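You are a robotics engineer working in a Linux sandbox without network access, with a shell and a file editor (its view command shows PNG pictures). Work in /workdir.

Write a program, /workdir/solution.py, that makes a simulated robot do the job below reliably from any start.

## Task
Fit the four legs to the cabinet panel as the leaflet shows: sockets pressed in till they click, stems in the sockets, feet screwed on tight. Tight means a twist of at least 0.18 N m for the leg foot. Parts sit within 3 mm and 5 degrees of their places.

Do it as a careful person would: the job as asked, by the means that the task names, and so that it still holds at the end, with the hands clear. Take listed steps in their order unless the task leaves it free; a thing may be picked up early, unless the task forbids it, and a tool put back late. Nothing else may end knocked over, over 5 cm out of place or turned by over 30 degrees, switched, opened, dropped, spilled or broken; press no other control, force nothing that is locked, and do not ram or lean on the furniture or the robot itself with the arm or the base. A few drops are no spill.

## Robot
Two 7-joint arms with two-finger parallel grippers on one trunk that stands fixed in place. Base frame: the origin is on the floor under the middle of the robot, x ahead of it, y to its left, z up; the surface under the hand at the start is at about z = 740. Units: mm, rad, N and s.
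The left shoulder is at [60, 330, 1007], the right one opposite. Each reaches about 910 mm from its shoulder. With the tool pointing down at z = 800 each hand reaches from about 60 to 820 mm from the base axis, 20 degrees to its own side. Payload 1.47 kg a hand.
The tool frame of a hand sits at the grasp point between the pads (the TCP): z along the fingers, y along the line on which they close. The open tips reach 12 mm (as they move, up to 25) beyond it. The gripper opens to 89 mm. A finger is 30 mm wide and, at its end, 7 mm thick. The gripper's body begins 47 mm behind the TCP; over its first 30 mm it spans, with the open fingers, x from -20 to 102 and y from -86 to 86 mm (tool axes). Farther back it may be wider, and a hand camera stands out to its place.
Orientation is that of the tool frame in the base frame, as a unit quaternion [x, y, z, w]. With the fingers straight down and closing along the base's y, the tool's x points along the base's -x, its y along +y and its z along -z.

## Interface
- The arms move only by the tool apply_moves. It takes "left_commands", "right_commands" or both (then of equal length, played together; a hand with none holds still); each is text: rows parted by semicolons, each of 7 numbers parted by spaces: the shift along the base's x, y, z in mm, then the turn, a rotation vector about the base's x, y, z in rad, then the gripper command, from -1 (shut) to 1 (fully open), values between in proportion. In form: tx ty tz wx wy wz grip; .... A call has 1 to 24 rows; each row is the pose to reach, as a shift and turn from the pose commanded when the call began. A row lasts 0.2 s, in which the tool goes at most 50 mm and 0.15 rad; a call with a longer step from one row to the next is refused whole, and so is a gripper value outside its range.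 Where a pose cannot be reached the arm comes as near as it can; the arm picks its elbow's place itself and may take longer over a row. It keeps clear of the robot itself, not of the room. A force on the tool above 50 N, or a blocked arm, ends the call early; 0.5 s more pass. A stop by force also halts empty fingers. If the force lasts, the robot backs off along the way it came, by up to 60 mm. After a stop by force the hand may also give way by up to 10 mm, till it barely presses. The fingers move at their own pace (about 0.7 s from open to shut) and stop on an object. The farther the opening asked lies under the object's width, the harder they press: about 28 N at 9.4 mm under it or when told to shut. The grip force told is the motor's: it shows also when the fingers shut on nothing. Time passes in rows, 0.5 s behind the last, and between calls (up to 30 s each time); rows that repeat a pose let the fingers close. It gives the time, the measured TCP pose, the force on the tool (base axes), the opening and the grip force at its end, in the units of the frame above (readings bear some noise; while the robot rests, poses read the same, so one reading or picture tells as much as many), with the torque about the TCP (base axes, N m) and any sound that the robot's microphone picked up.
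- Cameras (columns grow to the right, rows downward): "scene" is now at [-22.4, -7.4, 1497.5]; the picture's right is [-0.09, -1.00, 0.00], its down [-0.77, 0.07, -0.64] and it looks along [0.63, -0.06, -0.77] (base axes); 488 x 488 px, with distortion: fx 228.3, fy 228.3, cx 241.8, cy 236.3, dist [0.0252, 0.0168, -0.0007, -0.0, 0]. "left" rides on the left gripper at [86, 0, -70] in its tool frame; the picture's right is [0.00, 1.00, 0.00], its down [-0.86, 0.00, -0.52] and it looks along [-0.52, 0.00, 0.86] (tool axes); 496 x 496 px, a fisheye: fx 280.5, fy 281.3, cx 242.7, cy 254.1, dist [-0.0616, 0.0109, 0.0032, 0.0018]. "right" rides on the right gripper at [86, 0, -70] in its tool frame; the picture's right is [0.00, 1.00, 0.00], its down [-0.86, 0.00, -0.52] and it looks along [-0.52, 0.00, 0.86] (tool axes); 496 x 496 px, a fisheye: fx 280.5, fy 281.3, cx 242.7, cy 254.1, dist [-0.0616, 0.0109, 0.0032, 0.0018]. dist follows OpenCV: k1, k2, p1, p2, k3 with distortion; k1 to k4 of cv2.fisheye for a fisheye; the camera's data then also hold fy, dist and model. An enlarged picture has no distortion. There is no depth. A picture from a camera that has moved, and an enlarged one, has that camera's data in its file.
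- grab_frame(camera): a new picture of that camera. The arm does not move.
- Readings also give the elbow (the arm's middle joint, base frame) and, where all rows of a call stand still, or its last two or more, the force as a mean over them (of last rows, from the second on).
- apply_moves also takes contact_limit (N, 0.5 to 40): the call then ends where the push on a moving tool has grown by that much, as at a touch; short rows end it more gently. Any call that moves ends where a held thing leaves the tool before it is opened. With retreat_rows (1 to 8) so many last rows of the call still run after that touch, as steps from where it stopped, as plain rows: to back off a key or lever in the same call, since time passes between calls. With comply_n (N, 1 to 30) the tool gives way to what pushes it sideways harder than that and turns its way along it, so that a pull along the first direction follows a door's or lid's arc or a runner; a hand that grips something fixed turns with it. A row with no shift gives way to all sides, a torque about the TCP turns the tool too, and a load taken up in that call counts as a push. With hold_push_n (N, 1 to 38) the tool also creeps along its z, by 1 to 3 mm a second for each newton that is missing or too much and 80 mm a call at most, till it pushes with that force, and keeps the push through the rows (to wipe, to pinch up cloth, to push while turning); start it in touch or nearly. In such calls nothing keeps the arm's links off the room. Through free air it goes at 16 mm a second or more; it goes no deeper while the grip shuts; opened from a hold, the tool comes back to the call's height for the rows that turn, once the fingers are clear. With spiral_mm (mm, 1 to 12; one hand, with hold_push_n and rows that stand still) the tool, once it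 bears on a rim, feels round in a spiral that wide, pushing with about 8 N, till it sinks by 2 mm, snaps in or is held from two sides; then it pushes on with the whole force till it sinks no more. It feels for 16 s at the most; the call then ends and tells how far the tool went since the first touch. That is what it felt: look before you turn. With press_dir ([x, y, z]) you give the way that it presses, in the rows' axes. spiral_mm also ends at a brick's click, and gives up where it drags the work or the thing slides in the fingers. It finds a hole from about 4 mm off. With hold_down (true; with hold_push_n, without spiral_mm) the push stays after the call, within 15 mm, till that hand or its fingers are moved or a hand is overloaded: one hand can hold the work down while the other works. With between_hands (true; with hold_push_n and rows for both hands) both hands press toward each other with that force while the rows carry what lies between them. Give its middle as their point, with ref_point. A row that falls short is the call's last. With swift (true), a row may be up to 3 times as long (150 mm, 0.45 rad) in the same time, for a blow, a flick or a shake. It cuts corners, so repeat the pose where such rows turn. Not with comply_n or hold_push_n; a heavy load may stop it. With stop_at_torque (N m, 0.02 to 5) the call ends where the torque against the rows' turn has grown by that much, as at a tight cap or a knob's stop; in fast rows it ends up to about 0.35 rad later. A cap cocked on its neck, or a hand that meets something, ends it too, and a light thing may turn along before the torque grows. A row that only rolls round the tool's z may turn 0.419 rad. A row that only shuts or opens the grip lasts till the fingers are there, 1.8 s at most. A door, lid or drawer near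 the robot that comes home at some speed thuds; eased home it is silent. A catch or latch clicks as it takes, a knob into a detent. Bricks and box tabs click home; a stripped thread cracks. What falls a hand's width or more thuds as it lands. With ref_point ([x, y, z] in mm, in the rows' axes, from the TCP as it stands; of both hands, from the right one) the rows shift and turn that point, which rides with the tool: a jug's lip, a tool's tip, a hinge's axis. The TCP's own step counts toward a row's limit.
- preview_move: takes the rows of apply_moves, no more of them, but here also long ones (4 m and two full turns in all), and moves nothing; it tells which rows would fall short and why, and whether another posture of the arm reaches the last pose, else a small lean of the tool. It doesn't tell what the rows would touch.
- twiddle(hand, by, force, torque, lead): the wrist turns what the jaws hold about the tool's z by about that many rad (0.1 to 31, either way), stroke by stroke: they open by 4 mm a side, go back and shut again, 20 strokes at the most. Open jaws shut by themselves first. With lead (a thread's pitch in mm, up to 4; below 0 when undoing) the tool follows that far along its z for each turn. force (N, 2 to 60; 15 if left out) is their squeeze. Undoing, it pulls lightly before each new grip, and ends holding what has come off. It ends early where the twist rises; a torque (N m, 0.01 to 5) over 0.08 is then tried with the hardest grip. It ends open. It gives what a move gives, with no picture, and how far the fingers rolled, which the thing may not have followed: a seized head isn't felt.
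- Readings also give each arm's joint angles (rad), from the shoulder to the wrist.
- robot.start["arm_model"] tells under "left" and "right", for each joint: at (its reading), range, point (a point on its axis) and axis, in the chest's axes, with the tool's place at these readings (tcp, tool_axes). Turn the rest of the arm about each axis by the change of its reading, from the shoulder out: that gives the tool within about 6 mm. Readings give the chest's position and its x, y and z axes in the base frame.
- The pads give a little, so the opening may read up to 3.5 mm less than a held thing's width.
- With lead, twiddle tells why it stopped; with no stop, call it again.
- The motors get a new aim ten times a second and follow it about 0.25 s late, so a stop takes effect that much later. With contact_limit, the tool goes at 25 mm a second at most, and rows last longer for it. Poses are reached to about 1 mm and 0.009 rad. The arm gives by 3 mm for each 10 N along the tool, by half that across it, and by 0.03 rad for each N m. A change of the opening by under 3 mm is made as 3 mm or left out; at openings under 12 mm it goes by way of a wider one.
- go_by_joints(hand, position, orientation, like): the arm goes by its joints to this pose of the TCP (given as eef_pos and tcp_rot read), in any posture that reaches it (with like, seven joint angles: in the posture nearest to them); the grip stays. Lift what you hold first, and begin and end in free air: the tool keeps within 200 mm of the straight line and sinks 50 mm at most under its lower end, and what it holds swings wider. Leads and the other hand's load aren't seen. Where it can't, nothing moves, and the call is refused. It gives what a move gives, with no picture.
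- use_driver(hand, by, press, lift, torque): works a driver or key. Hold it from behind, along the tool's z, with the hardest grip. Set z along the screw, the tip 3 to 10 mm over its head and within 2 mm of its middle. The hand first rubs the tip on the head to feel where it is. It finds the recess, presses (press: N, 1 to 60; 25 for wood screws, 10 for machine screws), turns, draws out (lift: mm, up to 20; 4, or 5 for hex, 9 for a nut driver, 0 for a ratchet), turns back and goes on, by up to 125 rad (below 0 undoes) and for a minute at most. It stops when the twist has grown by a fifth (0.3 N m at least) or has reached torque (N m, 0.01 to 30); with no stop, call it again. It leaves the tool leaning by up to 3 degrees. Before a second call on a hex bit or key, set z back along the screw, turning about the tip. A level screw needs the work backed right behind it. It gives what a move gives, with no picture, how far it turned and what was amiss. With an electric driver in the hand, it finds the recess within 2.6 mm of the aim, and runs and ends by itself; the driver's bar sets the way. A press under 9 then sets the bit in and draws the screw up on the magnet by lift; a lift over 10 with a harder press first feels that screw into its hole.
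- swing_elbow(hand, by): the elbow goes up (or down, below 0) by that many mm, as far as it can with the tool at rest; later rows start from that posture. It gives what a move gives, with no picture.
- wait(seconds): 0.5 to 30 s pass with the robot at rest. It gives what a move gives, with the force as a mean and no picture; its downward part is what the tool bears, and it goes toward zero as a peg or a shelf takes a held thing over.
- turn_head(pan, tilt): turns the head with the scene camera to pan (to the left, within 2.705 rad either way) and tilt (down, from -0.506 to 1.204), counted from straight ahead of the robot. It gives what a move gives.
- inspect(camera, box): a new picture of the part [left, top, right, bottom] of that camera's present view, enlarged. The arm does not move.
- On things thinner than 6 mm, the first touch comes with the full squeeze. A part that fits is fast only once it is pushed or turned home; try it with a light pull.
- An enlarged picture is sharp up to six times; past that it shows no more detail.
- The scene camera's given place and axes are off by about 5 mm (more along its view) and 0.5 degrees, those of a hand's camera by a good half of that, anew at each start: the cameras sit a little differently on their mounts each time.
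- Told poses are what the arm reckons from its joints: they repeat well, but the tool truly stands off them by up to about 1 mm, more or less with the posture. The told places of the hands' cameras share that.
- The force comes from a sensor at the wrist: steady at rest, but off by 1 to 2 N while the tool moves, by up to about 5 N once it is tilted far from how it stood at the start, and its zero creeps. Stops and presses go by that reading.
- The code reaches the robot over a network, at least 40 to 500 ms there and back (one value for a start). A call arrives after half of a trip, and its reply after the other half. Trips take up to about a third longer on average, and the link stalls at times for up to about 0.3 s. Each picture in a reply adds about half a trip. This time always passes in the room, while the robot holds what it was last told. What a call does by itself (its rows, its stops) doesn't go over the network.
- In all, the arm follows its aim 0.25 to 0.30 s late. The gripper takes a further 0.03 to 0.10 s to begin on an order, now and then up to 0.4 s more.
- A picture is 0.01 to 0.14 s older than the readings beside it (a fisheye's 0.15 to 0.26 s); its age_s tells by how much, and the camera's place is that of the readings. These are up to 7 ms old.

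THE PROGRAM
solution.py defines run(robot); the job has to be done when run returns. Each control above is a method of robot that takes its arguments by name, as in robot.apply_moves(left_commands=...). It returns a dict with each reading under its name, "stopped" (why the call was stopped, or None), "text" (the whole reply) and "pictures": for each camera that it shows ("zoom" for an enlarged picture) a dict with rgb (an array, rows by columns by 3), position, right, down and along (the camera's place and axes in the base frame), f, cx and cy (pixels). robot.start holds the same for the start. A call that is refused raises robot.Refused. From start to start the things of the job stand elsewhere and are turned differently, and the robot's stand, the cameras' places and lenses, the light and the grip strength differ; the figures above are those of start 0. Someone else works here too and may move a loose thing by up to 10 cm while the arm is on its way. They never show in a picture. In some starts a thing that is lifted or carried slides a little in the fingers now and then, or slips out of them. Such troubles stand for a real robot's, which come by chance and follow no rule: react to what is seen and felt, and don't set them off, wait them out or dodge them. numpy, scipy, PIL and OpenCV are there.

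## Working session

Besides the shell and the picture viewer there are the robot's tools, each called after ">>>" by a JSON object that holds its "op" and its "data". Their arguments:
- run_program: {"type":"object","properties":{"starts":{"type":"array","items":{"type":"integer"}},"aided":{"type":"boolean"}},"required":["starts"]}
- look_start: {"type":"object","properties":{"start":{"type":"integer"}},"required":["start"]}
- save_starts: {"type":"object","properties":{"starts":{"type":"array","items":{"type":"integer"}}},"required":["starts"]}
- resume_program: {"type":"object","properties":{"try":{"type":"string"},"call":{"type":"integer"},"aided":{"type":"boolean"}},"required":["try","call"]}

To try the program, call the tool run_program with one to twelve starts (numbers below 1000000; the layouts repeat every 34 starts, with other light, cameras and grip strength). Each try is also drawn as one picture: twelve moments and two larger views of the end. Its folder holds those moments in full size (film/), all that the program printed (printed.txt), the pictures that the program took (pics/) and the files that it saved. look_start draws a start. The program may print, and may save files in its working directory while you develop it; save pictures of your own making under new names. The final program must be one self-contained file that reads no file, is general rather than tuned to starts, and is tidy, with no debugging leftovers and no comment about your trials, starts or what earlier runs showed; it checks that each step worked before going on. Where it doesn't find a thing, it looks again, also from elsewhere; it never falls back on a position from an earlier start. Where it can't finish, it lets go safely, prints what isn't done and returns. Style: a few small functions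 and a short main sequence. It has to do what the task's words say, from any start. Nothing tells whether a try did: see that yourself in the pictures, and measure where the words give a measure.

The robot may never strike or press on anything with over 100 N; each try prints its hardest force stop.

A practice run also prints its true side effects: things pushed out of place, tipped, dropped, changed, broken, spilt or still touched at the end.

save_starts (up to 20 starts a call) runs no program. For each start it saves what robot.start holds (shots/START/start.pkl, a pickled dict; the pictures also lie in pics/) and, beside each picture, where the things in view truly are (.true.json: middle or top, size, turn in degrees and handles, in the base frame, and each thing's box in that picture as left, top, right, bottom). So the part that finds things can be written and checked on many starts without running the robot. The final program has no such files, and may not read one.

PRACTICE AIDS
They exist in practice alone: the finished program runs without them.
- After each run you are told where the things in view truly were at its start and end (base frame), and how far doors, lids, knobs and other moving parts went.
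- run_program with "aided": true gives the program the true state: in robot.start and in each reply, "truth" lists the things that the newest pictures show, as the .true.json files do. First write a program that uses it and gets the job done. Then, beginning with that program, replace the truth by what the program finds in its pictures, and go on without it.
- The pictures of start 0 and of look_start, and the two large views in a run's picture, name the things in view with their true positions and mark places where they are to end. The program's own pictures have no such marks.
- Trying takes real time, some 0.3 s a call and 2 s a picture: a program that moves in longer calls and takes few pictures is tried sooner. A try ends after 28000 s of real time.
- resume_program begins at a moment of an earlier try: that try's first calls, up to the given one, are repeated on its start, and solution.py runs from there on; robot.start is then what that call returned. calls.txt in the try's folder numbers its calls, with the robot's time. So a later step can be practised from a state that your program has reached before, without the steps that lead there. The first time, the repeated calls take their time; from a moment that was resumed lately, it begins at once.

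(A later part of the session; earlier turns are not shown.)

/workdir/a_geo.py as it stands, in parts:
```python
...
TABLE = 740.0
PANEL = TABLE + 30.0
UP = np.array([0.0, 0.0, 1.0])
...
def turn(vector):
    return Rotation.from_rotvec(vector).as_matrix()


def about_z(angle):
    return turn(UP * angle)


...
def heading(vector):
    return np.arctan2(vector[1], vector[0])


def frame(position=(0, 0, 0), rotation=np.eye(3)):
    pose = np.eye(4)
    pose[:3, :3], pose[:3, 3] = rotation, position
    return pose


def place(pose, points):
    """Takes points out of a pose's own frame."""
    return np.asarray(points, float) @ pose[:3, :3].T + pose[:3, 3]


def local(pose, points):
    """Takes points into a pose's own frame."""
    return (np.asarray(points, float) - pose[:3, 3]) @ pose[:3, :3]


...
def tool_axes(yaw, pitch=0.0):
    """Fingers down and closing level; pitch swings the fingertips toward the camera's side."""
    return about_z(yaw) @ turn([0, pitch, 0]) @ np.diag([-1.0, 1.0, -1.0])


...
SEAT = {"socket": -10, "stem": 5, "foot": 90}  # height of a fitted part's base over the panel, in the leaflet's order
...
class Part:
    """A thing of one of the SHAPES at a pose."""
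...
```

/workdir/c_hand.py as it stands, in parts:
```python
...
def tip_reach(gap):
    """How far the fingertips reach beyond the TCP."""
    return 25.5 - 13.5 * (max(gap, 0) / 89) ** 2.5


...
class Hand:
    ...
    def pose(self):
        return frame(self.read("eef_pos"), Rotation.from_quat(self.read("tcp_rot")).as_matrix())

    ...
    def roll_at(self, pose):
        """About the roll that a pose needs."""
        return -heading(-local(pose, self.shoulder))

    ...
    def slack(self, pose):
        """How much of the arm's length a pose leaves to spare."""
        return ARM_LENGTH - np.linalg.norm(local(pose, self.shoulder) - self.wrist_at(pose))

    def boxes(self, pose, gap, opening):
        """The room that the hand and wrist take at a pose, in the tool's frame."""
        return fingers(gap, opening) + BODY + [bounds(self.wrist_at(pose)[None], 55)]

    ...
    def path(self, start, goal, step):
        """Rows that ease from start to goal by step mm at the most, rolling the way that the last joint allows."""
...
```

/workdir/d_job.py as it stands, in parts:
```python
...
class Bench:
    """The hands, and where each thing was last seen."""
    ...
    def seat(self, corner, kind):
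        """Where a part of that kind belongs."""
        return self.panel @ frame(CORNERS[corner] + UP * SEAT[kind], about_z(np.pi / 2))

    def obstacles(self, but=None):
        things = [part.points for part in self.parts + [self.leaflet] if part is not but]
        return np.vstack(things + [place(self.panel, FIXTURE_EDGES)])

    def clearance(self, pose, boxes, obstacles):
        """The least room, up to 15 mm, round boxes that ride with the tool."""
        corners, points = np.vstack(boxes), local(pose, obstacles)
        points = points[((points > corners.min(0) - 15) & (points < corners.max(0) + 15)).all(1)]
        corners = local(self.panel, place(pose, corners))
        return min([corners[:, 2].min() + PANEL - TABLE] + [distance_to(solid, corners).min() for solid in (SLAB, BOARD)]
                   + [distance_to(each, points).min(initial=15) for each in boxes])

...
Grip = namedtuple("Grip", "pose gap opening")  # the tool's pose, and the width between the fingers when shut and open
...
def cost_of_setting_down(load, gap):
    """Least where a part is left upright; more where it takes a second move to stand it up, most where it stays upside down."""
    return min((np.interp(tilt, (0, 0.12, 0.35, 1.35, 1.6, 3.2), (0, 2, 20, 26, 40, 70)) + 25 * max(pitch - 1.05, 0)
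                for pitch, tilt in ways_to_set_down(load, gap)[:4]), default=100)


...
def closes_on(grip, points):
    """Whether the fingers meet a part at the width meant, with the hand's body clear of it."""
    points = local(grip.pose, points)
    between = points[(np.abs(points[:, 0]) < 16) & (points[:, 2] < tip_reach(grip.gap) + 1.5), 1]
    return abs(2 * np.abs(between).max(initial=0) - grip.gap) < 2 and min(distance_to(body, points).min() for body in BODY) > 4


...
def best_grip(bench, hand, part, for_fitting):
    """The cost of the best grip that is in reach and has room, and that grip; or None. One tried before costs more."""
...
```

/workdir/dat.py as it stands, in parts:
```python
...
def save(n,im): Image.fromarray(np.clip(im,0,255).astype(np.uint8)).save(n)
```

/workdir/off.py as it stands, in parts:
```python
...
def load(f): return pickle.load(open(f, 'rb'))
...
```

>>> {"op": "run_program", "data": {"starts": [20,21,22,23,24,25,26,27,28,29,30,31], "aided": false}}

```text
start 20: the program ran to its end; ended at 1073 s after 513 calls; force stops 0; side effects: none; picture: runs/028_start20/film.png
truly, at the start (base frame, mm): leg stem middle [761.0, -225.0, 790.0], turned 131.0 degrees; leg stem middle [793.0, -356.0, 790.0], turned -6.0 degrees; leg stem middle [540.0, -264.0, 790.0], turned -140.0 degrees; leg stem middle [599.0, -438.0, 790.0], turned 159.0 degrees; leg socket middle [472.0, 225.0, 758.0], turned 175.0 degrees; leg foot middle [563.0, -369.0, 755.0], turned -83.0 degrees; leg socket middle [520.0, 398.0, 757.0], turned 34.0 degrees; leg foot middle [497.0, -518.0, 755.0], turned 148.0 degrees; leg socket middle [750.0, 318.0, 757.0], turned 5.0 degrees; leg foot middle [429.0, -123.0, 755.0], turned -6.0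 degrees; leg socket middle [602.0, 277.0, 757.0], turned 30.0 degrees; leg foot middle [697.0, -472.0, 755.0], turned -30.0 degrees; cabinet leg leaflet middle [947.0, 84.0, 873.0], turned -100.0 degrees
truly, at the end (base frame, mm): leg stem middle [540.0, 140.0, 825.0], turned -153.0 degrees; leg stem middle [690.0, 140.0, 825.0], turned 27.0 degrees; leg stem middle [690.0, -140.0, 825.0], turned -153.0 degrees; leg stem middle [540.0, -140.0, 825.0], turned -153.0 degrees; leg socket middle [690.0, -140.0, 778.0], turned 90.0 degrees; leg foot middle [690.0, -140.0, 875.0], turned -56.0 degrees; leg socket middle [540.0, -140.0, 778.0], turned 90.0 degrees; leg foot middle [540.0, 140.0, 875.0], turned -134.0 degrees; leg socket middle [540.0, 140.0, 778.0], turned 90.0 degrees; leg foot middle [690.0, 140.0, 875.0], turned -45.0 degrees; leg socket middle [690.0, 140.0, 778.0], turned 90.0 degrees; leg foot middle [540.0, -140.0, 875.0], turned 12.0 degrees
Leg 1: socket pressed in till it clicked.
Leg 3: socket pressed in till it clicked.
Leg 4: socket pressed in till it clicked.
Leg 2: socket pressed in till it clicked.
Leg 2: stem pushed into its socket.
Leg 4: stem pushed into its socket.
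Leg 3: stem pushed into its socket.
Leg 1: stem pushed into its socket.
Leg 1: foot screwed on with 0.28 N m.
Leg 2: foot screwed on with 0.26 N m.
Leg 4: foot screwed on with 0.29 N m.
Leg 3: foot screwed on with 0.27 N m.

start 21: the program ran to its end; ended at 938 s after 459 calls; force stops 0; side effects: none; picture: runs/028_start21/film.png
truly, at the start (base frame, mm): leg stem middle [518.0, -158.0, 790.0], turned -120.0 degrees; leg stem middle [645.0, -25.0, 790.0], turned -38.0 degrees; leg stem middle [544.0, -96.0, 790.0], turned 109.0 degrees; leg stem middle [753.0, -223.0, 790.0], turned -111.0 degrees; leg socket middle [549.0, 577.0, 757.0], turned 40.0 degrees; leg foot middle [723.0, -36.0, 755.0], turned 56.0 degrees; leg socket middle [487.0, 693.0, 757.0], turned 12.0 degrees; leg foot middle [446.0, -81.0, 755.0], turned -1.0 degrees; leg socket middle [657.0, 580.0, 757.0], turned -28.0 degrees; leg foot middle [625.0, -223.0, 755.0], turned -29.0 degrees; leg socket middle [737.0, 669.0, 757.0], turned 154.0 degrees; leg foot middle [439.0, 47.0, 755.0], turned -98.0 degrees
truly, at the end (base frame, mm): leg stem middle [690.0, 110.0, 825.0], turned -93.0 degrees; leg stem middle [690.0, 390.0, 825.0], turned 28.0 degrees; leg stem middle [540.0, 390.0, 825.0], turned -153.0 degrees; leg stem middle [540.0, 110.0, 825.0], turned -93.0 degrees; leg socket middle [540.0, 390.0, 778.0], turned 90.0 degrees; leg foot middle [689.0, 110.0, 875.0], turned 89.0 degrees; leg socket middle [690.0, 110.0, 778.0], turned -90.0 degrees; leg foot middle [540.0, 390.0, 875.0], turned 60.0 degrees; leg socket middle [690.0, 390.0, 778.0], turned -90.0 degrees; leg foot middle [540.0, 110.0, 875.0], turned 5.0 degrees; leg socket middle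 [540.0, 110.0, 778.0], turned 90.0 degrees; leg foot middle [690.0, 390.0, 875.0], turned -70.0 degrees
Leg 1: socket pressed in till it clicked.
Leg 3: socket pressed in till it clicked.
Leg 2: socket pressed in till it clicked.
Leg 4: socket pressed in till it clicked.
Leg 1: stem pushed into its socket.
Leg 3: stem pushed into its socket.
Leg 2: stem pushed into its socket.
Leg 4: stem pushed into its socket.
Leg 1: foot screwed on with 0.28 N m.
Leg 3: foot screwed on with 0.28 N m.
Leg 4: foot screwed on with 0.27 N m.
Leg 2: foot screwed on with 0.26 N m.

start 22: the program ran to its end; ended at 991 s after 498 calls; force stops 0; side effects: none; picture: runs/028_start22/film.png
truly, at the start (base frame, mm): leg stem middle [624.0, -221.0, 790.0], turned 156.0 degrees; leg stem middle [899.0, -233.0, 790.0], turned -85.0 degrees; leg stem middle [635.0, -361.0, 790.0], turned 135.0 degrees; leg stem middle [543.0, -253.0, 790.0], turned -85.0 degrees; leg socket middle [450.0, 144.0, 758.0], turned -129.0 degrees; leg foot middle [458.0, -395.0, 755.0], turned -54.0 degrees; leg socket middle [542.0, 358.0, 757.0], turned -142.0 degrees; leg foot middle [445.0, -240.0, 755.0], turned 175.0 degrees; leg socket middle [712.0, 348.0, 757.0], turned -108.0 degrees; leg foot middle [773.0, -83.0, 755.0], turned 91.0 degrees; leg socket middle [536.0, 503.0, 757.0], turned 171.0 degrees; leg foot middle [426.0, -116.0, 755.0], turned 102.0 degrees
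truly, at the end (base frame, mm): leg stem middle [690.0, -90.0, 825.0], turned 147.0 degrees; leg stem middle [540.0, 190.0, 825.0], turned -93.0 degrees; leg stem middle [690.0, 190.0, 825.0], turned -153.0 degrees; leg stem middle [540.0, -90.0, 825.0], turned -91.0 degrees; leg socket middle [690.0, 190.0, 778.0], turned -90.0 degrees; leg foot middle [690.0, -90.0, 875.0], turned -13.0 degrees; leg socket middle [540.0, -90.0, 778.0], turned -90.0 degrees; leg foot middle [540.0, 190.0, 875.0], turned -136.0 degrees; leg socket middle [540.0, 190.0, 778.0], turned -90.0 degrees; leg foot middle [773.0, -83.0, 755.0], turned 91.0 degrees; leg socket middle [690.0, -90.0, 778.0], turned 90.0 degrees; leg foot middle [690.0, 190.0, 875.0], turned 127.0 degrees
Trying again: the socket has slid in the fingers.
Trying again: the grip missed the socket.
Leg 1: socket pressed in till it clicked.
Leg 3: socket pressed in till it clicked.
Leg 4: socket pressed in till it clicked.
Leg 2: socket pressed in till it clicked.
Leg 2: stem pushed into its socket.
Leg 4: stem pushed into its socket.
Leg 1: stem pushed into its socket.
Leg 3: stem pushed into its socket.
Leg 1: foot screwed on with 0.26 N m.
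Leg 3: foot screwed on with 0.26 N m.
Leg 2: foot screwed on with 0.29 N m.
Trying again: no foot can be gripped.
Trying again: no foot can be gripped.
Trying again: no foot can be gripped.
Trying again: no foot can be gripped.
Trying again: no foot can be gripped.
Not done: no foot can be gripped. Still to fit: 0 x socket, 0 x stem, 1 x foot

start 23: the program ran to its end; ended at 1406 s after 535 calls; force stops 0; side effects: none; picture: runs/028_start23/film.png
truly, at the start (base frame, mm): leg stem middle [590.0, -272.0, 790.0], turned 67.0 degrees; leg stem middle [517.0, -417.0, 790.0], turned -78.0 degrees; leg stem middle [915.0, -309.0, 790.0], turned -77.0 degrees; leg stem middle [795.0, -257.0, 790.0], turned 95.0 degrees; leg socket middle [477.0, 344.0, 757.0], turned -95.0 degrees; leg foot middle [462.0, -222.0, 755.0], turned 26.0 degrees; leg socket middle [597.0, 336.0, 757.0], turned 114.0 degrees; leg foot middle [444.0, -97.0, 755.0], turned -150.0 degrees; leg socket middle [705.0, 295.0, 757.0], turned 172.0 degrees; leg foot middle [495.0, -313.0, 755.0], turned 75.0 degrees; leg socket middle [728.0, 556.0, 757.0], turned 59.0 degrees; leg foot middle [761.0, -324.0, 755.0], turned 177.0 degrees
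truly, at the end (base frame, mm): leg stem middle [690.0, -90.0, 825.0], turned 88.0 degrees; leg stem middle [540.0, -90.0, 825.0], turned -33.0 degrees; leg stem middle [540.0, 190.0, 825.0], turned -153.0 degrees; leg stem middle [690.0, 190.0, 825.0], turned 147.0 degrees; leg socket middle [540.0, -90.0, 778.0], turned -90.0 degrees; leg foot middle [690.0, 190.0, 875.0], turned 79.0 degrees; leg socket middle [540.0, 190.0, 778.0], turned 90.0 degrees; leg foot middle [540.0, 190.0, 875.0], turned 22.0 degrees; leg socket middle [690.0, 190.0, 778.0], turned 90.0 degrees; leg foot middle [690.0, -90.0, 875.0], turned 103.0 degrees; leg socket middle [690.0, -90.0, 778.0], turned -90.0 degrees; leg foot middle [540.0, -90.0, 875.0], turned -148.0 degrees
Leg 1: socket pressed in till it clicked.
Leg 3: socket pressed in till it clicked.
Leg 4: socket pressed in till it clicked.
Trying again: the socket did not come to stand.
Trying again: the right hand was stopped: stopped in row 12 (right hand): the held thing left the tool; the commanded pose is now the measured one.
Leg 2: socket pressed in till it clicked.
Leg 2: stem pushed into its socket.
Leg 4: stem pushed into its socket.
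Leg 1: stem pushed into its socket.
Leg 3: stem pushed into its socket.
Leg 1: foot screwed on with 0.29 N m.
Leg 3: foot screwed on with 0.27 N m.
Leg 2: foot screwed on with 0.30 N m.
Leg 4: foot screwed on with 0.26 N m.

start 24: the program ran to its end; ended at 1336 s after 631 calls; force stops 0; side effects: none; picture: runs/028_start24/film.png
truly, at the start (base frame, mm): leg stem middle [651.0, -108.0, 790.0], turned 87.0 degrees; leg stem middle [596.0, -110.0, 790.0], turned -88.0 degrees; leg stem middle [614.0, -220.0, 790.0], turned 31.0 degrees; leg stem middle [460.0, -60.0, 790.0], turned -20.0 degrees; leg socket middle [455.0, 196.0, 758.0], turned -68.0 degrees; leg foot middle [505.0, -194.0, 755.0], turned -86.0 degrees; leg socket middle [494.0, 641.0, 757.0], turned 111.0 degrees; leg foot middle [555.0, -335.0, 755.0], turned -102.0 degrees; leg socket middle [524.0, 459.0, 757.0], turned -62.0 degrees; leg foot middle [782.0, -137.0, 755.0], turned 85.0 degrees; leg socket middle [703.0, 459.0, 757.0], turned 56.0 degrees; leg foot middle [753.0, -248.0, 755.0], turned 153.0 degrees
truly, at the end (base frame, mm): leg stem middle [540.0, 10.0, 825.0], turned 88.0 degrees; leg stem middle [540.0, 290.0, 825.0], turned -93.0 degrees; leg stem middle [690.0, 10.0, 825.0], turned 87.0 degrees; leg stem middle [690.0, 290.0, 825.0], turned 27.0 degrees; leg socket middle [540.0, 10.0, 778.0], turned -90.0 degrees; leg foot middle [690.0, 290.0, 875.0], turned -35.0 degrees; leg socket middle [690.0, 10.0, 778.0], turned 90.0 degrees; leg foot middle [690.0, 10.0, 875.0], turned 112.0 degrees; leg socket middle [690.0, 290.0, 778.0], turned -90.0 degrees; leg foot middle [540.0, 290.0, 875.0], turned 104.0 degrees; leg socket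 middle [540.0, 290.0, 778.0], turned 90.0 degrees; leg foot middle [540.0, 10.0, 875.0], turned -166.0 degrees
Trying again: the socket has slid in the fingers.
Leg 4: socket pressed in till it clicked.
Leg 1: socket pressed in till it clicked.
Leg 3: socket pressed in till it clicked.
Leg 2: socket pressed in till it clicked.
Leg 1: stem pushed into its socket.
Leg 3: stem pushed into its socket.
Leg 4: stem pushed into its socket.
Leg 2: stem pushed into its socket.
Leg 1: foot screwed on with 0.26 N m.
Leg 4: foot screwed on with 0.27 N m.
Leg 3: foot screwed on with 0.26 N m.
Trying again: the foot did not come to stand.
Trying again: the left hand was stopped: stopped in row 23 (left hand): the held thing left the tool; the commanded pose is now the measured one.
Leg 2: foot screwed on with 0.28 N m.

start 25: the program ran to its end; ended at 1076 s after 542 calls; force stops 0; side effects: none; picture: runs/028_start25/film.png
truly, at the start (base frame, mm): leg stem middle [647.0, -234.0, 790.0], turned 6.0 degrees; leg stem middle [771.0, -29.0, 790.0], turned 171.0 degrees; leg stem middle [456.0, -76.0, 790.0], turned -63.0 degrees; leg stem middle [701.0, -165.0, 790.0], turned 17.0 degrees; leg socket middle [456.0, 352.0, 758.0], turned 65.0 degrees; leg foot middle [555.0, -211.0, 755.0], turned 14.0 degrees; leg socket middle [456.0, 227.0, 758.0], turned -44.0 degrees; leg foot middle [605.0, -365.0, 755.0], turned -35.0 degrees; leg socket middle [650.0, 401.0, 758.0], turned 70.0 degrees; leg foot middle [912.0, -213.0, 755.0], turned -43.0 degrees; leg socket middle [482.0, 618.0, 757.0], turned 157.0 degrees; leg foot middle [542.0, -122.0, 755.0], turned 88.0 degrees
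truly, at the end (base frame, mm): leg stem middle [690.0, 11.0, 825.0], turned 29.0 degrees; leg stem middle [540.0, 290.0, 825.0], turned -153.0 degrees; leg stem middle [690.0, 290.0, 825.0], turned -33.0 degrees; leg stem middle [540.0, 10.0, 825.0], turned 27.0 degrees; leg socket middle [690.0, 290.0, 778.0], turned 90.0 degrees; leg foot middle [540.0, 10.0, 875.0], turned 36.0 degrees; leg socket middle [690.0, 10.0, 778.0], turned -90.0 degrees; leg foot middle [540.0, 290.0, 875.0], turned 44.0 degrees; leg socket middle [540.0, 10.0, 778.0], turned 90.0 degrees; leg foot middle [912.0, -213.0, 755.0], turned -43.0 degrees; leg socket middle [540.0, 290.0, 778.0], turned 90.0 degrees; leg foot middle [690.0, 290.0, 875.0], turned 120.0 degrees
Trying again: the socket has slid in the fingers.
Leg 1: socket pressed in till it clicked.
Leg 3: socket pressed in till it clicked.
Leg 2: socket pressed in till it clicked.
Trying again: the left hand was stopped: stopped in row 24 (left hand): the held thing left the tool; the commanded pose is now the measured one.
Leg 4: socket pressed in till it clicked.
Leg 1: stem pushed into its socket.
Leg 4: stem pushed into its socket.
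Leg 3: stem pushed into its socket.
Leg 2: stem pushed into its socket.
Leg 1: foot screwed on with 0.27 N m.
Leg 4: foot screwed on with 0.27 N m.
Leg 3: foot screwed on with 0.26 N m.
Trying again: no foot can be gripped.
Trying again: no foot can be gripped.
Trying again: no foot can be gripped.
Trying again: no foot can be gripped.
Trying again: no foot can be gripped.
Not done: no foot can be gripped. Still to fit: 0 x socket, 0 x stem, 1 x foot

start 26: the program ran to its end; ended at 1161 s after 552 calls; force stops 0; side effects: none; picture: runs/028_start26/film.png
truly, at the start (base frame, mm): leg stem middle [464.0, -84.0, 790.0], turned -165.0 degrees; leg stem middle [508.0, -235.0, 790.0], turned -179.0 degrees; leg stem middle [547.0, -293.0, 790.0], turned -34.0 degrees; leg stem middle [576.0, -219.0, 790.0], turned 176.0 degrees; leg socket middle [442.0, 200.0, 757.0], turned -174.0 degrees; leg foot middle [710.0, -240.0, 755.0], turned -51.0 degrees; leg socket middle [471.0, 294.0, 757.0], turned 177.0 degrees; leg foot middle [607.0, -481.0, 755.0], turned 8.0 degrees; leg socket middle [445.0, 99.0, 758.0], turned 143.0 degrees; leg foot middle [740.0, -435.0, 755.0], turned 174.0 degrees; leg socket middle [496.0, 413.0, 757.0], turned 11.0 degrees; leg foot middle [764.0, -347.0, 755.0], turned 106.0 degrees
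truly, at the end (base frame, mm): leg stem middle [690.0, 190.0, 825.0], turned -153.0 degrees; leg stem middle [540.0, -90.0, 825.0], turned -153.0 degrees; leg stem middle [540.0, 190.0, 825.0], turned -33.0 degrees; leg stem middle [690.0, -90.0, 825.0], turned 148.0 degrees; leg socket middle [690.0, -90.0, 778.0], turned 90.0 degrees; leg foot middle [690.0, -90.0, 875.0], turned -25.0 degrees; leg socket middle [690.0, 190.0, 778.0], turned -90.0 degrees; leg foot middle [540.0, 190.0, 875.0], turned 103.0 degrees; leg socket middle [540.0, -90.0, 778.0], turned 90.0 degrees; leg foot middle [690.0, 190.0, 875.0], turned -174.0 degrees; leg socket middle [540.0, 190.0, 778.0], turned 90.0 degrees; leg foot middle [540.0, -90.0, 875.0], turned 139.0 degrees
Trying again: the right hand was stopped: stopped in row 22 (right hand): the held thing left the tool; the commanded pose is now the measured one.
Leg 2: socket pressed in till it clicked.
Trying again: the socket has slid in the fingers.
Leg 4: socket pressed in till it clicked.
Leg 1: socket pressed in till it clicked.
Leg 3: socket pressed in till it clicked.
Leg 1: stem pushed into its socket.
Leg 2: stem pushed into its socket.
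Leg 4: stem pushed into its socket.
Leg 3: stem pushed into its socket.
Leg 2: foot screwed on with 0.27 N m.
Leg 4: foot screwed on with 0.26 N m.
Leg 1: foot screwed on with 0.30 N m.
Leg 3: foot screwed on with 0.26 N m.

start 27: the program ran to its end; ended at 1213 s after 518 calls; force stops 0; side effects: none; picture: runs/028_start27/film.png
truly, at the start (base frame, mm): leg stem middle [602.0, -224.0, 790.0], turned 106.0 degrees; leg stem middle [702.0, -365.0, 790.0], turned -149.0 degrees; leg stem middle [772.0, 14.0, 790.0], turned -69.0 degrees; leg stem middle [581.0, -435.0, 790.0], turned 23.0 degrees; leg socket middle [550.0, 374.0, 757.0], turned -91.0 degrees; leg foot middle [421.0, 109.0, 755.0], turned 177.0 degrees; leg socket middle [707.0, 386.0, 757.0], turned 17.0 degrees; leg foot middle [520.0, -288.0, 755.0], turned -82.0 degrees; leg socket middle [466.0, 398.0, 757.0], turned 94.0 degrees; leg foot middle [718.0, -290.0, 755.0], turned 78.0 degrees; leg socket middle [658.0, 481.0, 757.0], turned 85.0 degrees; leg foot middle [432.0, -130.0, 755.0], turned 168.0 degrees
truly, at the end (base frame, mm): leg stem middle [690.0, -90.0, 825.0], turned 87.0 degrees; leg stem middle [540.0, -90.0, 825.0], turned -153.0 degrees; leg stem middle [690.0, 190.0, 825.0], turned -33.0 degrees; leg stem middle [540.0, 190.0, 825.0], turned 87.0 degrees; leg socket middle [690.0, 190.0, 778.0], turned -90.0 degrees; leg foot middle [690.0, 190.0, 875.0], turned -157.0 degrees; leg socket middle [540.0, -90.0, 778.0], turned 90.0 degrees; leg foot middle [690.0, -90.0, 875.0], turned -52.0 degrees; leg socket middle [540.0, 190.0, 778.0], turned 90.0 degrees; leg foot middle [540.0, -90.0, 875.0], turned 110.0 degrees; leg socket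 middle [690.0, -90.0, 778.0], turned 90.0 degrees; leg foot middle [540.0, 190.0, 875.0], turned 174.0 degrees
Leg 1: socket pressed in till it clicked.
Trying again: the grip missed the socket.
Leg 3: socket pressed in till it clicked.
Leg 4: socket pressed in till it clicked.
Leg 2: socket pressed in till it clicked.
Leg 2: stem pushed into its socket.
Leg 4: stem pushed into its socket.
Leg 1: stem pushed into its socket.
Leg 3: stem pushed into its socket.
Leg 1: foot screwed on with 0.27 N m.
Leg 3: foot screwed on with 0.26 N m.
Leg 2: foot screwed on with 0.27 N m.
Leg 4: foot screwed on with 0.29 N m.

start 28: the program ran to its end; ended at 1133 s after 561 calls; force stops 0; side effects: none; picture: runs/028_start28/film.png
truly, at the start (base frame, mm): leg stem middle [728.0, -202.0, 790.0], turned -174.0 degrees; leg stem middle [719.0, -84.0, 790.0], turned -43.0 degrees; leg stem middle [428.0, -68.0, 790.0], turned 13.0 degrees; leg stem middle [714.0, -268.0, 790.0], turned 69.0 degrees; leg socket middle [531.0, 449.0, 757.0], turned -121.0 degrees; leg foot middle [458.0, 27.0, 755.0], turned 69.0 degrees; leg socket middle [453.0, 302.0, 758.0], turned -123.0 degrees; leg foot middle [438.0, -205.0, 755.0], turned 76.0 degrees; leg socket middle [628.0, 469.0, 757.0], turned 76.0 degrees; leg foot middle [615.0, -125.0, 755.0], turned -31.0 degrees; leg socket middle [513.0, 578.0, 757.0], turned 126.0 degrees; leg foot middle [524.0, -143.0, 755.0], turned 25.0 degrees
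truly, at the end (base frame, mm): leg stem middle [540.0, 290.0, 825.0], turned -153.0 degrees; leg stem middle [540.0, 10.0, 825.0], turned -33.0 degrees; leg stem middle [690.0, 290.0, 825.0], turned 27.0 degrees; leg stem middle [690.0, 10.0, 825.0], turned 87.0 degrees; leg socket middle [690.0, 290.0, 778.0], turned -90.0 degrees; leg foot middle [690.0, 10.0, 875.0], turned -77.0 degrees; leg socket middle [690.0, 10.0, 778.0], turned -90.0 degrees; leg foot middle [540.0, 290.0, 875.0], turned 135.0 degrees; leg socket middle [540.0, 290.0, 778.0], turned 90.0 degrees; leg foot middle [540.0, 10.0, 875.0], turned -33.0 degrees; leg socket middle [540.0, 10.0, 778.0], turned 90.0 degrees; leg foot middle [689.0, 290.0, 875.0], turned 74.0 degrees
Leg 1: socket pressed in till it clicked.
Leg 3: socket pressed in till it clicked.
Leg 2: socket pressed in till it clicked.
Trying again: the left hand was stopped: stopped in row 11 (left hand): the held thing left the tool; the commanded pose is now the measured one.
Leg 4: socket pressed in till it clicked.
Trying again: the stem has slid in the fingers.
Leg 1: stem pushed into its socket.
Leg 4: stem pushed into its socket.
Leg 3: stem pushed into its socket.
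Leg 2: stem pushed into its socket.
Leg 1: foot screwed on with 0.26 N m.
Leg 3: foot screwed on with 0.28 N m.
Trying again: there is no room to grip the foot.
Leg 4: foot screwed on with 0.28 N m.
Leg 2: foot screwed on with 0.26 N m.

start 29: the program ran to its end; ended at 1101 s after 505 calls; force stops 0; side effects: none; picture: runs/028_start29/film.png
truly, at the start (base frame, mm): leg stem middle [771.0, -345.0, 790.0], turned 162.0 degrees; leg stem middle [792.0, -228.0, 790.0], turned -7.0 degrees; leg stem middle [585.0, -371.0, 790.0], turned 72.0 degrees; leg stem middle [717.0, -369.0, 790.0], turned -178.0 degrees; leg socket middle [467.0, 148.0, 758.0], turned 67.0 degrees; leg foot middle [694.0, -452.0, 755.0], turned 147.0 degrees; leg socket middle [611.0, 356.0, 757.0], turned -141.0 degrees; leg foot middle [662.0, -301.0, 755.0], turned -97.0 degrees; leg socket middle [564.0, 244.0, 757.0], turned -89.0 degrees; leg foot middle [422.0, -193.0, 755.0], turned 176.0 degrees; leg socket middle [492.0, 341.0, 757.0], turned 178.0 degrees; leg foot middle [490.0, -345.0, 755.0], turned -105.0 degrees
truly, at the end (base frame, mm): leg stem middle [690.0, 90.0, 825.0], turned -153.0 degrees; leg stem middle [540.0, 90.0, 825.0], turned 27.0 degrees; leg stem middle [690.0, -190.0, 825.0], turned 88.0 degrees; leg stem middle [540.0, -190.0, 825.0], turned -153.0 degrees; leg socket middle [690.0, -190.0, 778.0], turned 90.0 degrees; leg foot middle [540.0, 90.0, 875.0], turned -151.0 degrees; leg socket middle [540.0, 90.0, 778.0], turned -90.0 degrees; leg foot middle [690.0, -190.0, 875.0], turned -2.0 degrees; leg socket middle [690.0, 90.0, 778.0], turned -90.0 degrees; leg foot middle [690.0, 90.0, 875.0], turned -151.0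 degrees; leg socket middle [540.0, -190.0, 778.0], turned 90.0 degrees; leg foot middle [540.0, -190.0, 875.0], turned -81.0 degrees
Leg 1: socket pressed in till it clicked.
Leg 3: socket pressed in till it clicked.
Leg 2: socket pressed in till it clicked.
Leg 4: socket pressed in till it clicked.
Leg 2: stem pushed into its socket.
Leg 4: stem pushed into its socket.
Leg 3: stem pushed into its socket.
Leg 1: stem pushed into its socket.
Leg 1: foot screwed on with 0.26 N m.
Leg 2: foot screwed on with 0.27 N m.
Leg 4: foot screwed on with 0.27 N m.
Leg 3: foot screwed on with 0.28 N m.

start 30: the program ran to its end; ended at 1196 s after 523 calls; force stops 0; side effects: none; picture: runs/028_start30/film.png
truly, at the start (base frame, mm): leg stem middle [554.0, -195.0, 790.0], turned 148.0 degrees; leg stem middle [729.0, -222.0, 790.0], turned -145.0 degrees; leg stem middle [711.0, -73.0, 790.0], turned -6.0 degrees; leg stem middle [555.0, -41.0, 790.0], turned -84.0 degrees; leg socket middle [482.0, 557.0, 757.0], turned 33.0 degrees; leg foot middle [638.0, -98.0, 755.0], turned -115.0 degrees; leg socket middle [525.0, 717.0, 757.0], turned -85.0 degrees; leg foot middle [481.0, -106.0, 755.0], turned -175.0 degrees; leg socket middle [690.0, 545.0, 757.0], turned 99.0 degrees; leg foot middle [800.0, -36.0, 755.0], turned 71.0 degrees; leg socket middle [729.0, 641.0, 757.0], turned 29.0 degrees; leg foot middle [633.0, -4.0, 755.0], turned -34.0 degrees
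truly, at the end (base frame, mm): leg stem middle [540.0, 390.0, 825.0], turned -153.0 degrees; leg stem middle [690.0, 110.0, 825.0], turned -93.0 degrees; leg stem middle [540.0, 110.0, 825.0], turned 27.0 degrees; leg stem middle [690.0, 390.0, 825.0], turned -33.0 degrees; leg socket middle [540.0, 390.0, 778.0], turned 90.0 degrees; leg foot middle [540.0, 110.0, 875.0], turned -80.0 degrees; leg socket middle [690.0, 110.0, 778.0], turned -90.0 degrees; leg foot middle [540.0, 390.0, 875.0], turned -115.0 degrees; leg socket middle [690.0, 390.0, 778.0], turned 90.0 degrees; leg foot middle [690.0, 110.0, 875.0], turned 162.0 degrees; leg socket middle [540.0, 110.0, 778.0], turned 90.0 degrees; leg foot middle [690.0, 390.0, 875.0], turned 51.0 degrees
Leg 1: socket pressed in till it clicked.
Trying again: the grip missed the socket.
Leg 3: socket pressed in till it clicked.
Leg 2: socket pressed in till it clicked.
Leg 4: socket pressed in till it clicked.
Leg 1: stem pushed into its socket.
Leg 4: stem pushed into its socket.
Leg 3: stem pushed into its socket.
Leg 2: stem pushed into its socket.
Leg 1: foot screwed on with 0.27 N m.
Leg 3: foot screwed on with 0.28 N m.
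Leg 4: foot screwed on with 0.29 N m.
Leg 2: foot screwed on with 0.28 N m.

start 31: the program ran to its end; ended at 1050 s after 491 calls; force stops 0; side effects: none; picture: runs/028_start31/film.png
truly, at the start (base frame, mm): leg stem middle [649.0, -239.0, 790.0], turned -131.0 degrees; leg stem middle [450.0, -421.0, 790.0], turned 124.0 degrees; leg stem middle [776.0, -53.0, 790.0], turned 147.0 degrees; leg stem middle [481.0, -213.0, 790.0], turned 88.0 degrees; leg socket middle [463.0, 287.0, 757.0], turned 69.0 degrees; leg foot middle [842.0, -269.0, 755.0], turned -159.0 degrees; leg socket middle [487.0, 508.0, 757.0], turned 95.0 degrees; leg foot middle [696.0, -336.0, 755.0], turned -43.0 degrees; leg socket middle [674.0, 375.0, 757.0], turned 118.0 degrees; leg foot middle [531.0, -314.0, 755.0], turned -13.0 degrees; leg socket middle [728.0, 496.0, 757.0], turned -25.0 degrees; leg foot middle [608.0, -349.0, 755.0], turned 4.0 degrees
truly, at the end (base frame, mm): leg stem middle [690.0, -90.0, 825.0], turned -93.0 degrees; leg stem middle [540.0, -90.0, 825.0], turned 147.0 degrees; leg stem middle [540.0, 190.0, 825.0], turned 147.0 degrees; leg stem middle [690.0, 190.0, 825.0], turned 147.0 degrees; leg socket middle [690.0, 190.0, 778.0], turned 90.0 degrees; leg foot middle [540.0, 190.0, 875.0], turned 174.0 degrees; leg socket middle [540.0, -90.0, 778.0], turned 90.0 degrees; leg foot middle [540.0, -90.0, 875.0], turned -7.0 degrees; leg socket middle [540.0, 190.0, 778.0], turned 90.0 degrees; leg foot middle [690.0, -90.0, 875.0], turned 17.0 degrees; leg socket middle [690.0, -90.0, 778.0], turned -90.0 degrees; leg foot middle [690.0, 190.0, 875.0], turned 91.0 degrees
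Leg 1: socket pressed in till it clicked.
Leg 3: socket pressed in till it clicked.
Leg 4: socket pressed in till it clicked.
Leg 2: socket pressed in till it clicked.
Leg 1: stem pushed into its socket.
Leg 2: stem pushed into its socket.
Leg 4: stem pushed into its socket.
Leg 3: stem pushed into its socket.
Leg 2: foot screwed on with 0.27 N m.
Leg 4: foot screwed on with 0.27 N m.
Leg 1: foot screwed on with 0.26 N m.
Leg 3: foot screwed on with 0.27 N m.
```

```bash
cd /workdir && ls runs/028_start22/film runs/028_start22/pics | head -24 | tr '\n' ' '; python3 - <<'EOF'
from PIL import Image
import glob
ims=[]
for s in (22,25):
    f=Image.open(f'/workdir/runs/028_start{s}/film.png'); print(f.size); ims.append(f)
w,h=ims[0].size
M=Image.new('RGB',(w,h*2//2))
ims[0].save('/workdir/tmp/m.png'); ims[1].save('/workdir/tmp/m2.png')
EOF
```

```text
runs/028_start22/film: 00_0s.png 01_36s.png 02_60s.png 03_111s.png 04_166s.png 05_224s.png 06_322s.png 07_402s.png 08_556s.png 09_766s.png 10_855s.png 11_991s.png  runs/028_start22/pics: 000_left.json 000_left.png 000_right.json 000_right.png 000_scene.json 000_scene.png 005_scene.json 005_scene.png 006_zoom.json (1280, 1000)
(1280, 1000)
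```

View /workdir/runs/028_start22/film.png

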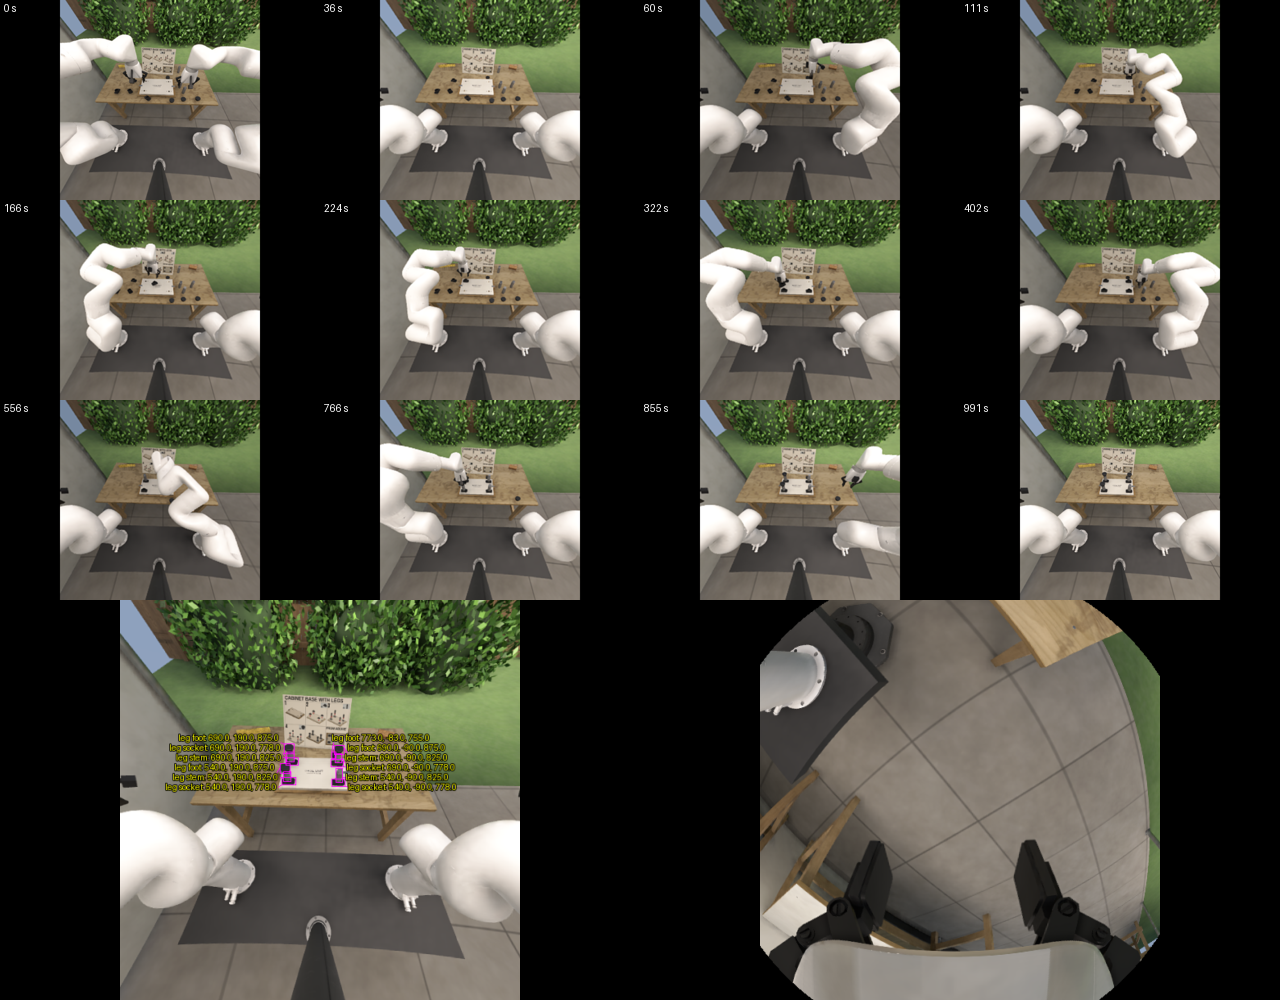

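View /workdir/runs/028_start25/film.png

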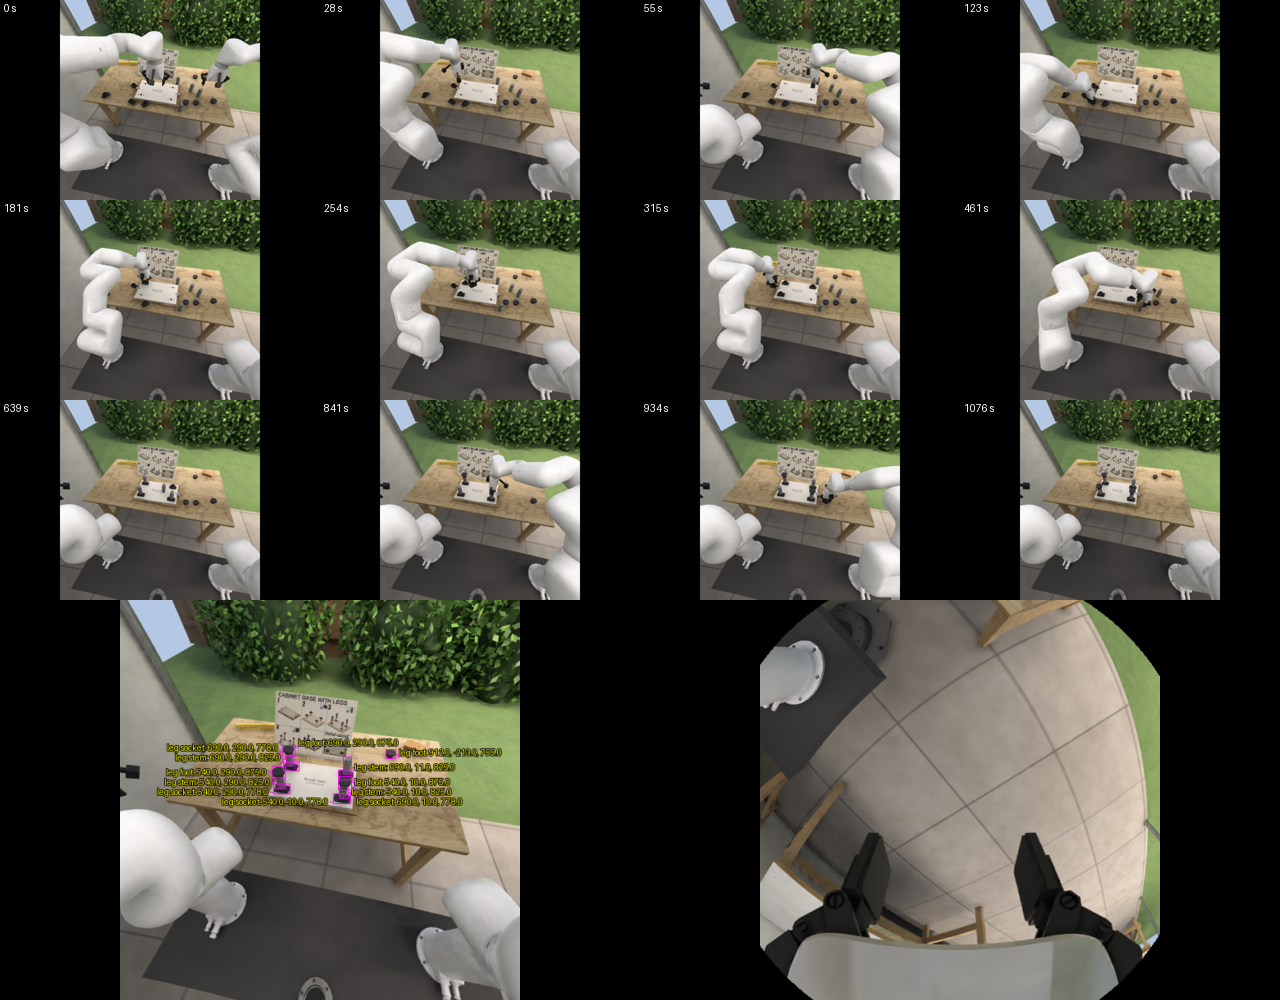

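```bash
cd /workdir && cat > tmp/t12.py <<'EOF'
import sys; sys.path.insert(0,'/workdir')
from off import *
class R: pass
robot=R(); robot.start=load('/workdir/shots/0/start.pkl')
def mk(py,leaf_y,leaf_yaw,n,leaf_x=825):
    b=Bench(robot); b.panel=frame([615,py,PANEL]); b.leaflet=Part('leaflet',frame([leaf_x,leaf_y,TABLE],about_z(np.radians(90+leaf_yaw))@turn([np.radians(25),0,0])))
    b.legs=[{k:Part(k,b.seat(c,k)) for k in list(SEAT)[:n]} for c in range(4)]
    return b
def desc(hand,g,part):
    a=g.pose[:3,:3].T@part.pose[:3,2]
    out=g.pose[:2,2]@(g.pose[:2,3]-hand.shoulder[:2])/np.linalg.norm(g.pose[:2,3]-hand.shoulder[:2])
    return '%s lean %.0f slope %.0f pitch %.0f out %.2f gap %d/%d slack %.0f roll %.1f tips %s'%(hand.name,np.degrees(np.arccos(min(-g.pose[2,2],1))),np.degrees(np.arcsin(g.pose[2,1])),np.degrees(np.arctan2(a[0],-a[2])),out,g.gap,g.opening,hand.slack(g.pose),hand.roll_at(g.pose),local(part.pose,place(g.pose,UP*tip_reach(g.gap))))
if __name__=='__main__':
    for n in range(4):
        b=mk(50,50,0,n); part=Part('foot',frame([773,-83,TABLE])); b.loose=[part]
        print('22',n,[desc(h,r[1],part) for h in b.hands if (r:=best_grip(b,h,part,False))])
    b=mk(150,150,0,3); part=Part('foot',frame([912,-213,TABLE])); b.loose=[part]; hand=b.hands[1]; obs=b.obstacles(but=part)
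    print(hand.shoulder)
    yaw=heading(part.middle-hand.shoulder)+np.pi
    for lean in range(36,66,3):
        row=[]
        for (height,gap),bite in product([(24,52)],(18,12,8,4)):
            axes=tool_axes(yaw,np.radians(lean)); pose=frame(place(part.pose,UP*height)-axes[:,2]*(tip_reach(gap)-bite),axes); g=Grip(pose,gap,74)
            rooms=[b.clearance(pose,[bx],obs) for bx in hand.boxes(pose,gap,74)]
            row.append('%4.0f %4.0f(%d) %d'%(hand.slack(pose),min(rooms),np.argmin(rooms),closes_on(g,part.points)))
        print(lean,'out %.2f'%np.sin(np.radians(lean)),' | '.join(row), 'set down %.0f'%cost_of_setting_down(Part('foot',np.linalg.inv(pose)@part.pose),52))
EOF
python3 tmp/t12.py; grep -h 'grip lean' runs/02[3-7]_*/log.txt | awk '$5>=36' | sed 's/^[^g]*//' | sort -k3 -n | cut -c1-100 | tail -12
```

```text
22 0 ['left lean 39 slope 0 pitch 39 out 0.54 gap 52/74 slack 20 roll -0.8 tips [ 7.5  0.  14.6]', 'right lean 13 slope 0 pitch 13 out 0.21 gap 52/74 slack 21 roll 0.4 tips [4.  0.  6.5]']
22 1 ['right lean 13 slope 0 pitch 13 out 0.21 gap 52/74 slack 21 roll 0.4 tips [4.  0.  6.5]']
22 2 ['right lean 13 slope 0 pitch 13 out 0.21 gap 52/74 slack 21 roll 0.4 tips [4.  0.  6.5]']
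22 3 []
[  60.  -329.9 1007.1]
36 out 0.59   -8    1(0) 1 |   -4    5(0) 1 |   -1    9(0) 1 |    2   12(0) 1 set down 0
39 out 0.63   -1    1(0) 1 |    3    5(0) 1 |    6    8(0) 1 |    9   11(0) 1 set down 0
42 out 0.67    4    1(0) 1 |    9    5(0) 1 |   12    8(0) 1 |   15   11(0) 1 set down 0
45 out 0.71    9    1(0) 1 |   14    5(0) 1 |   17    8(0) 1 |   20   11(0) 1 set down 0
48 out 0.74   12    1(0) 1 |   18    5(0) 1 |   21    7(0) 1 |   24   10(0) 1 set down 0
51 out 0.78   15    1(0) 1 |   20    5(0) 1 |   24    7(0) 1 |   28   10(0) 1 set down 0
54 out 0.81   17    1(0) 1 |   22    5(0) 1 |   26    7(0) 1 |   30   10(0) 1 set down 0
57 out 0.84   17    2(0) 1 |   23    5(0) 1 |   27    7(0) 1 |   31    9(0) 1 set down 0
60 out 0.87   17    2(0) 1 |   23    5(0) 1 |   27    7(0) 1 |   31    9(0) 1 set down 0
63 out 0.89   16   -4(9) 1 |   21   -1(9) 1 |   25    1(9) 1 |   29    3(9) 1 set down 1
grip lean 39 slope -0 pitch 39 roll 0.1 gap 34/56 slack 29 tips at [ 9.7 -5.6 35.9]
grip lean 39 slope -0 pitch 39 roll 0.1 gap 34/56 slack 30 tips at [10.8 -2.9 35.9]
grip lean 39 slope 0 pitch 141 roll 1.8 gap 36/58 slack 13 tips at [1.9 1.6 7.1]
grip lean 39 slope 0 pitch 39 roll -0.0 gap 34/56 slack 23 tips at [ 9.7 -5.6 35.9]
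grip lean 39 slope 0 pitch 39 roll -0.0 gap 34/56 slack 24 tips at [ 9.7 -5.6 35.9]
grip lean 39 slope 0 pitch 39 roll -0.1 gap 34/56 slack 42 tips at [11.2  0.  35.9]
grip lean 39 slope 0 pitch 39 roll -0.1 gap 34/56 slack 42 tips at [11.2 -0.  35.9]
grip lean 39 slope 1 pitch 141 roll 0.7 gap 36/58 slack 19 tips at [-0.4 -2.5  7.1]
grip lean 39 slope 2 pitch 141 roll 1.4 gap 36/58 slack 104 tips at [ 2.4 -0.6  7.1]
grip lean 44 slope -0 pitch 135 roll 1.4 gap 36/58 slack 25 tips at [2.7 0.9 6.8]
grip lean 44 slope 1 pitch 135 roll -1.5 gap 36/58 slack 50 tips at [-1.2  2.5  6.8]
grip lean 46 slope -1 pitch 135 roll -1.6 gap 36/58 slack 78 tips at [-2.4  1.5  6.8]
```

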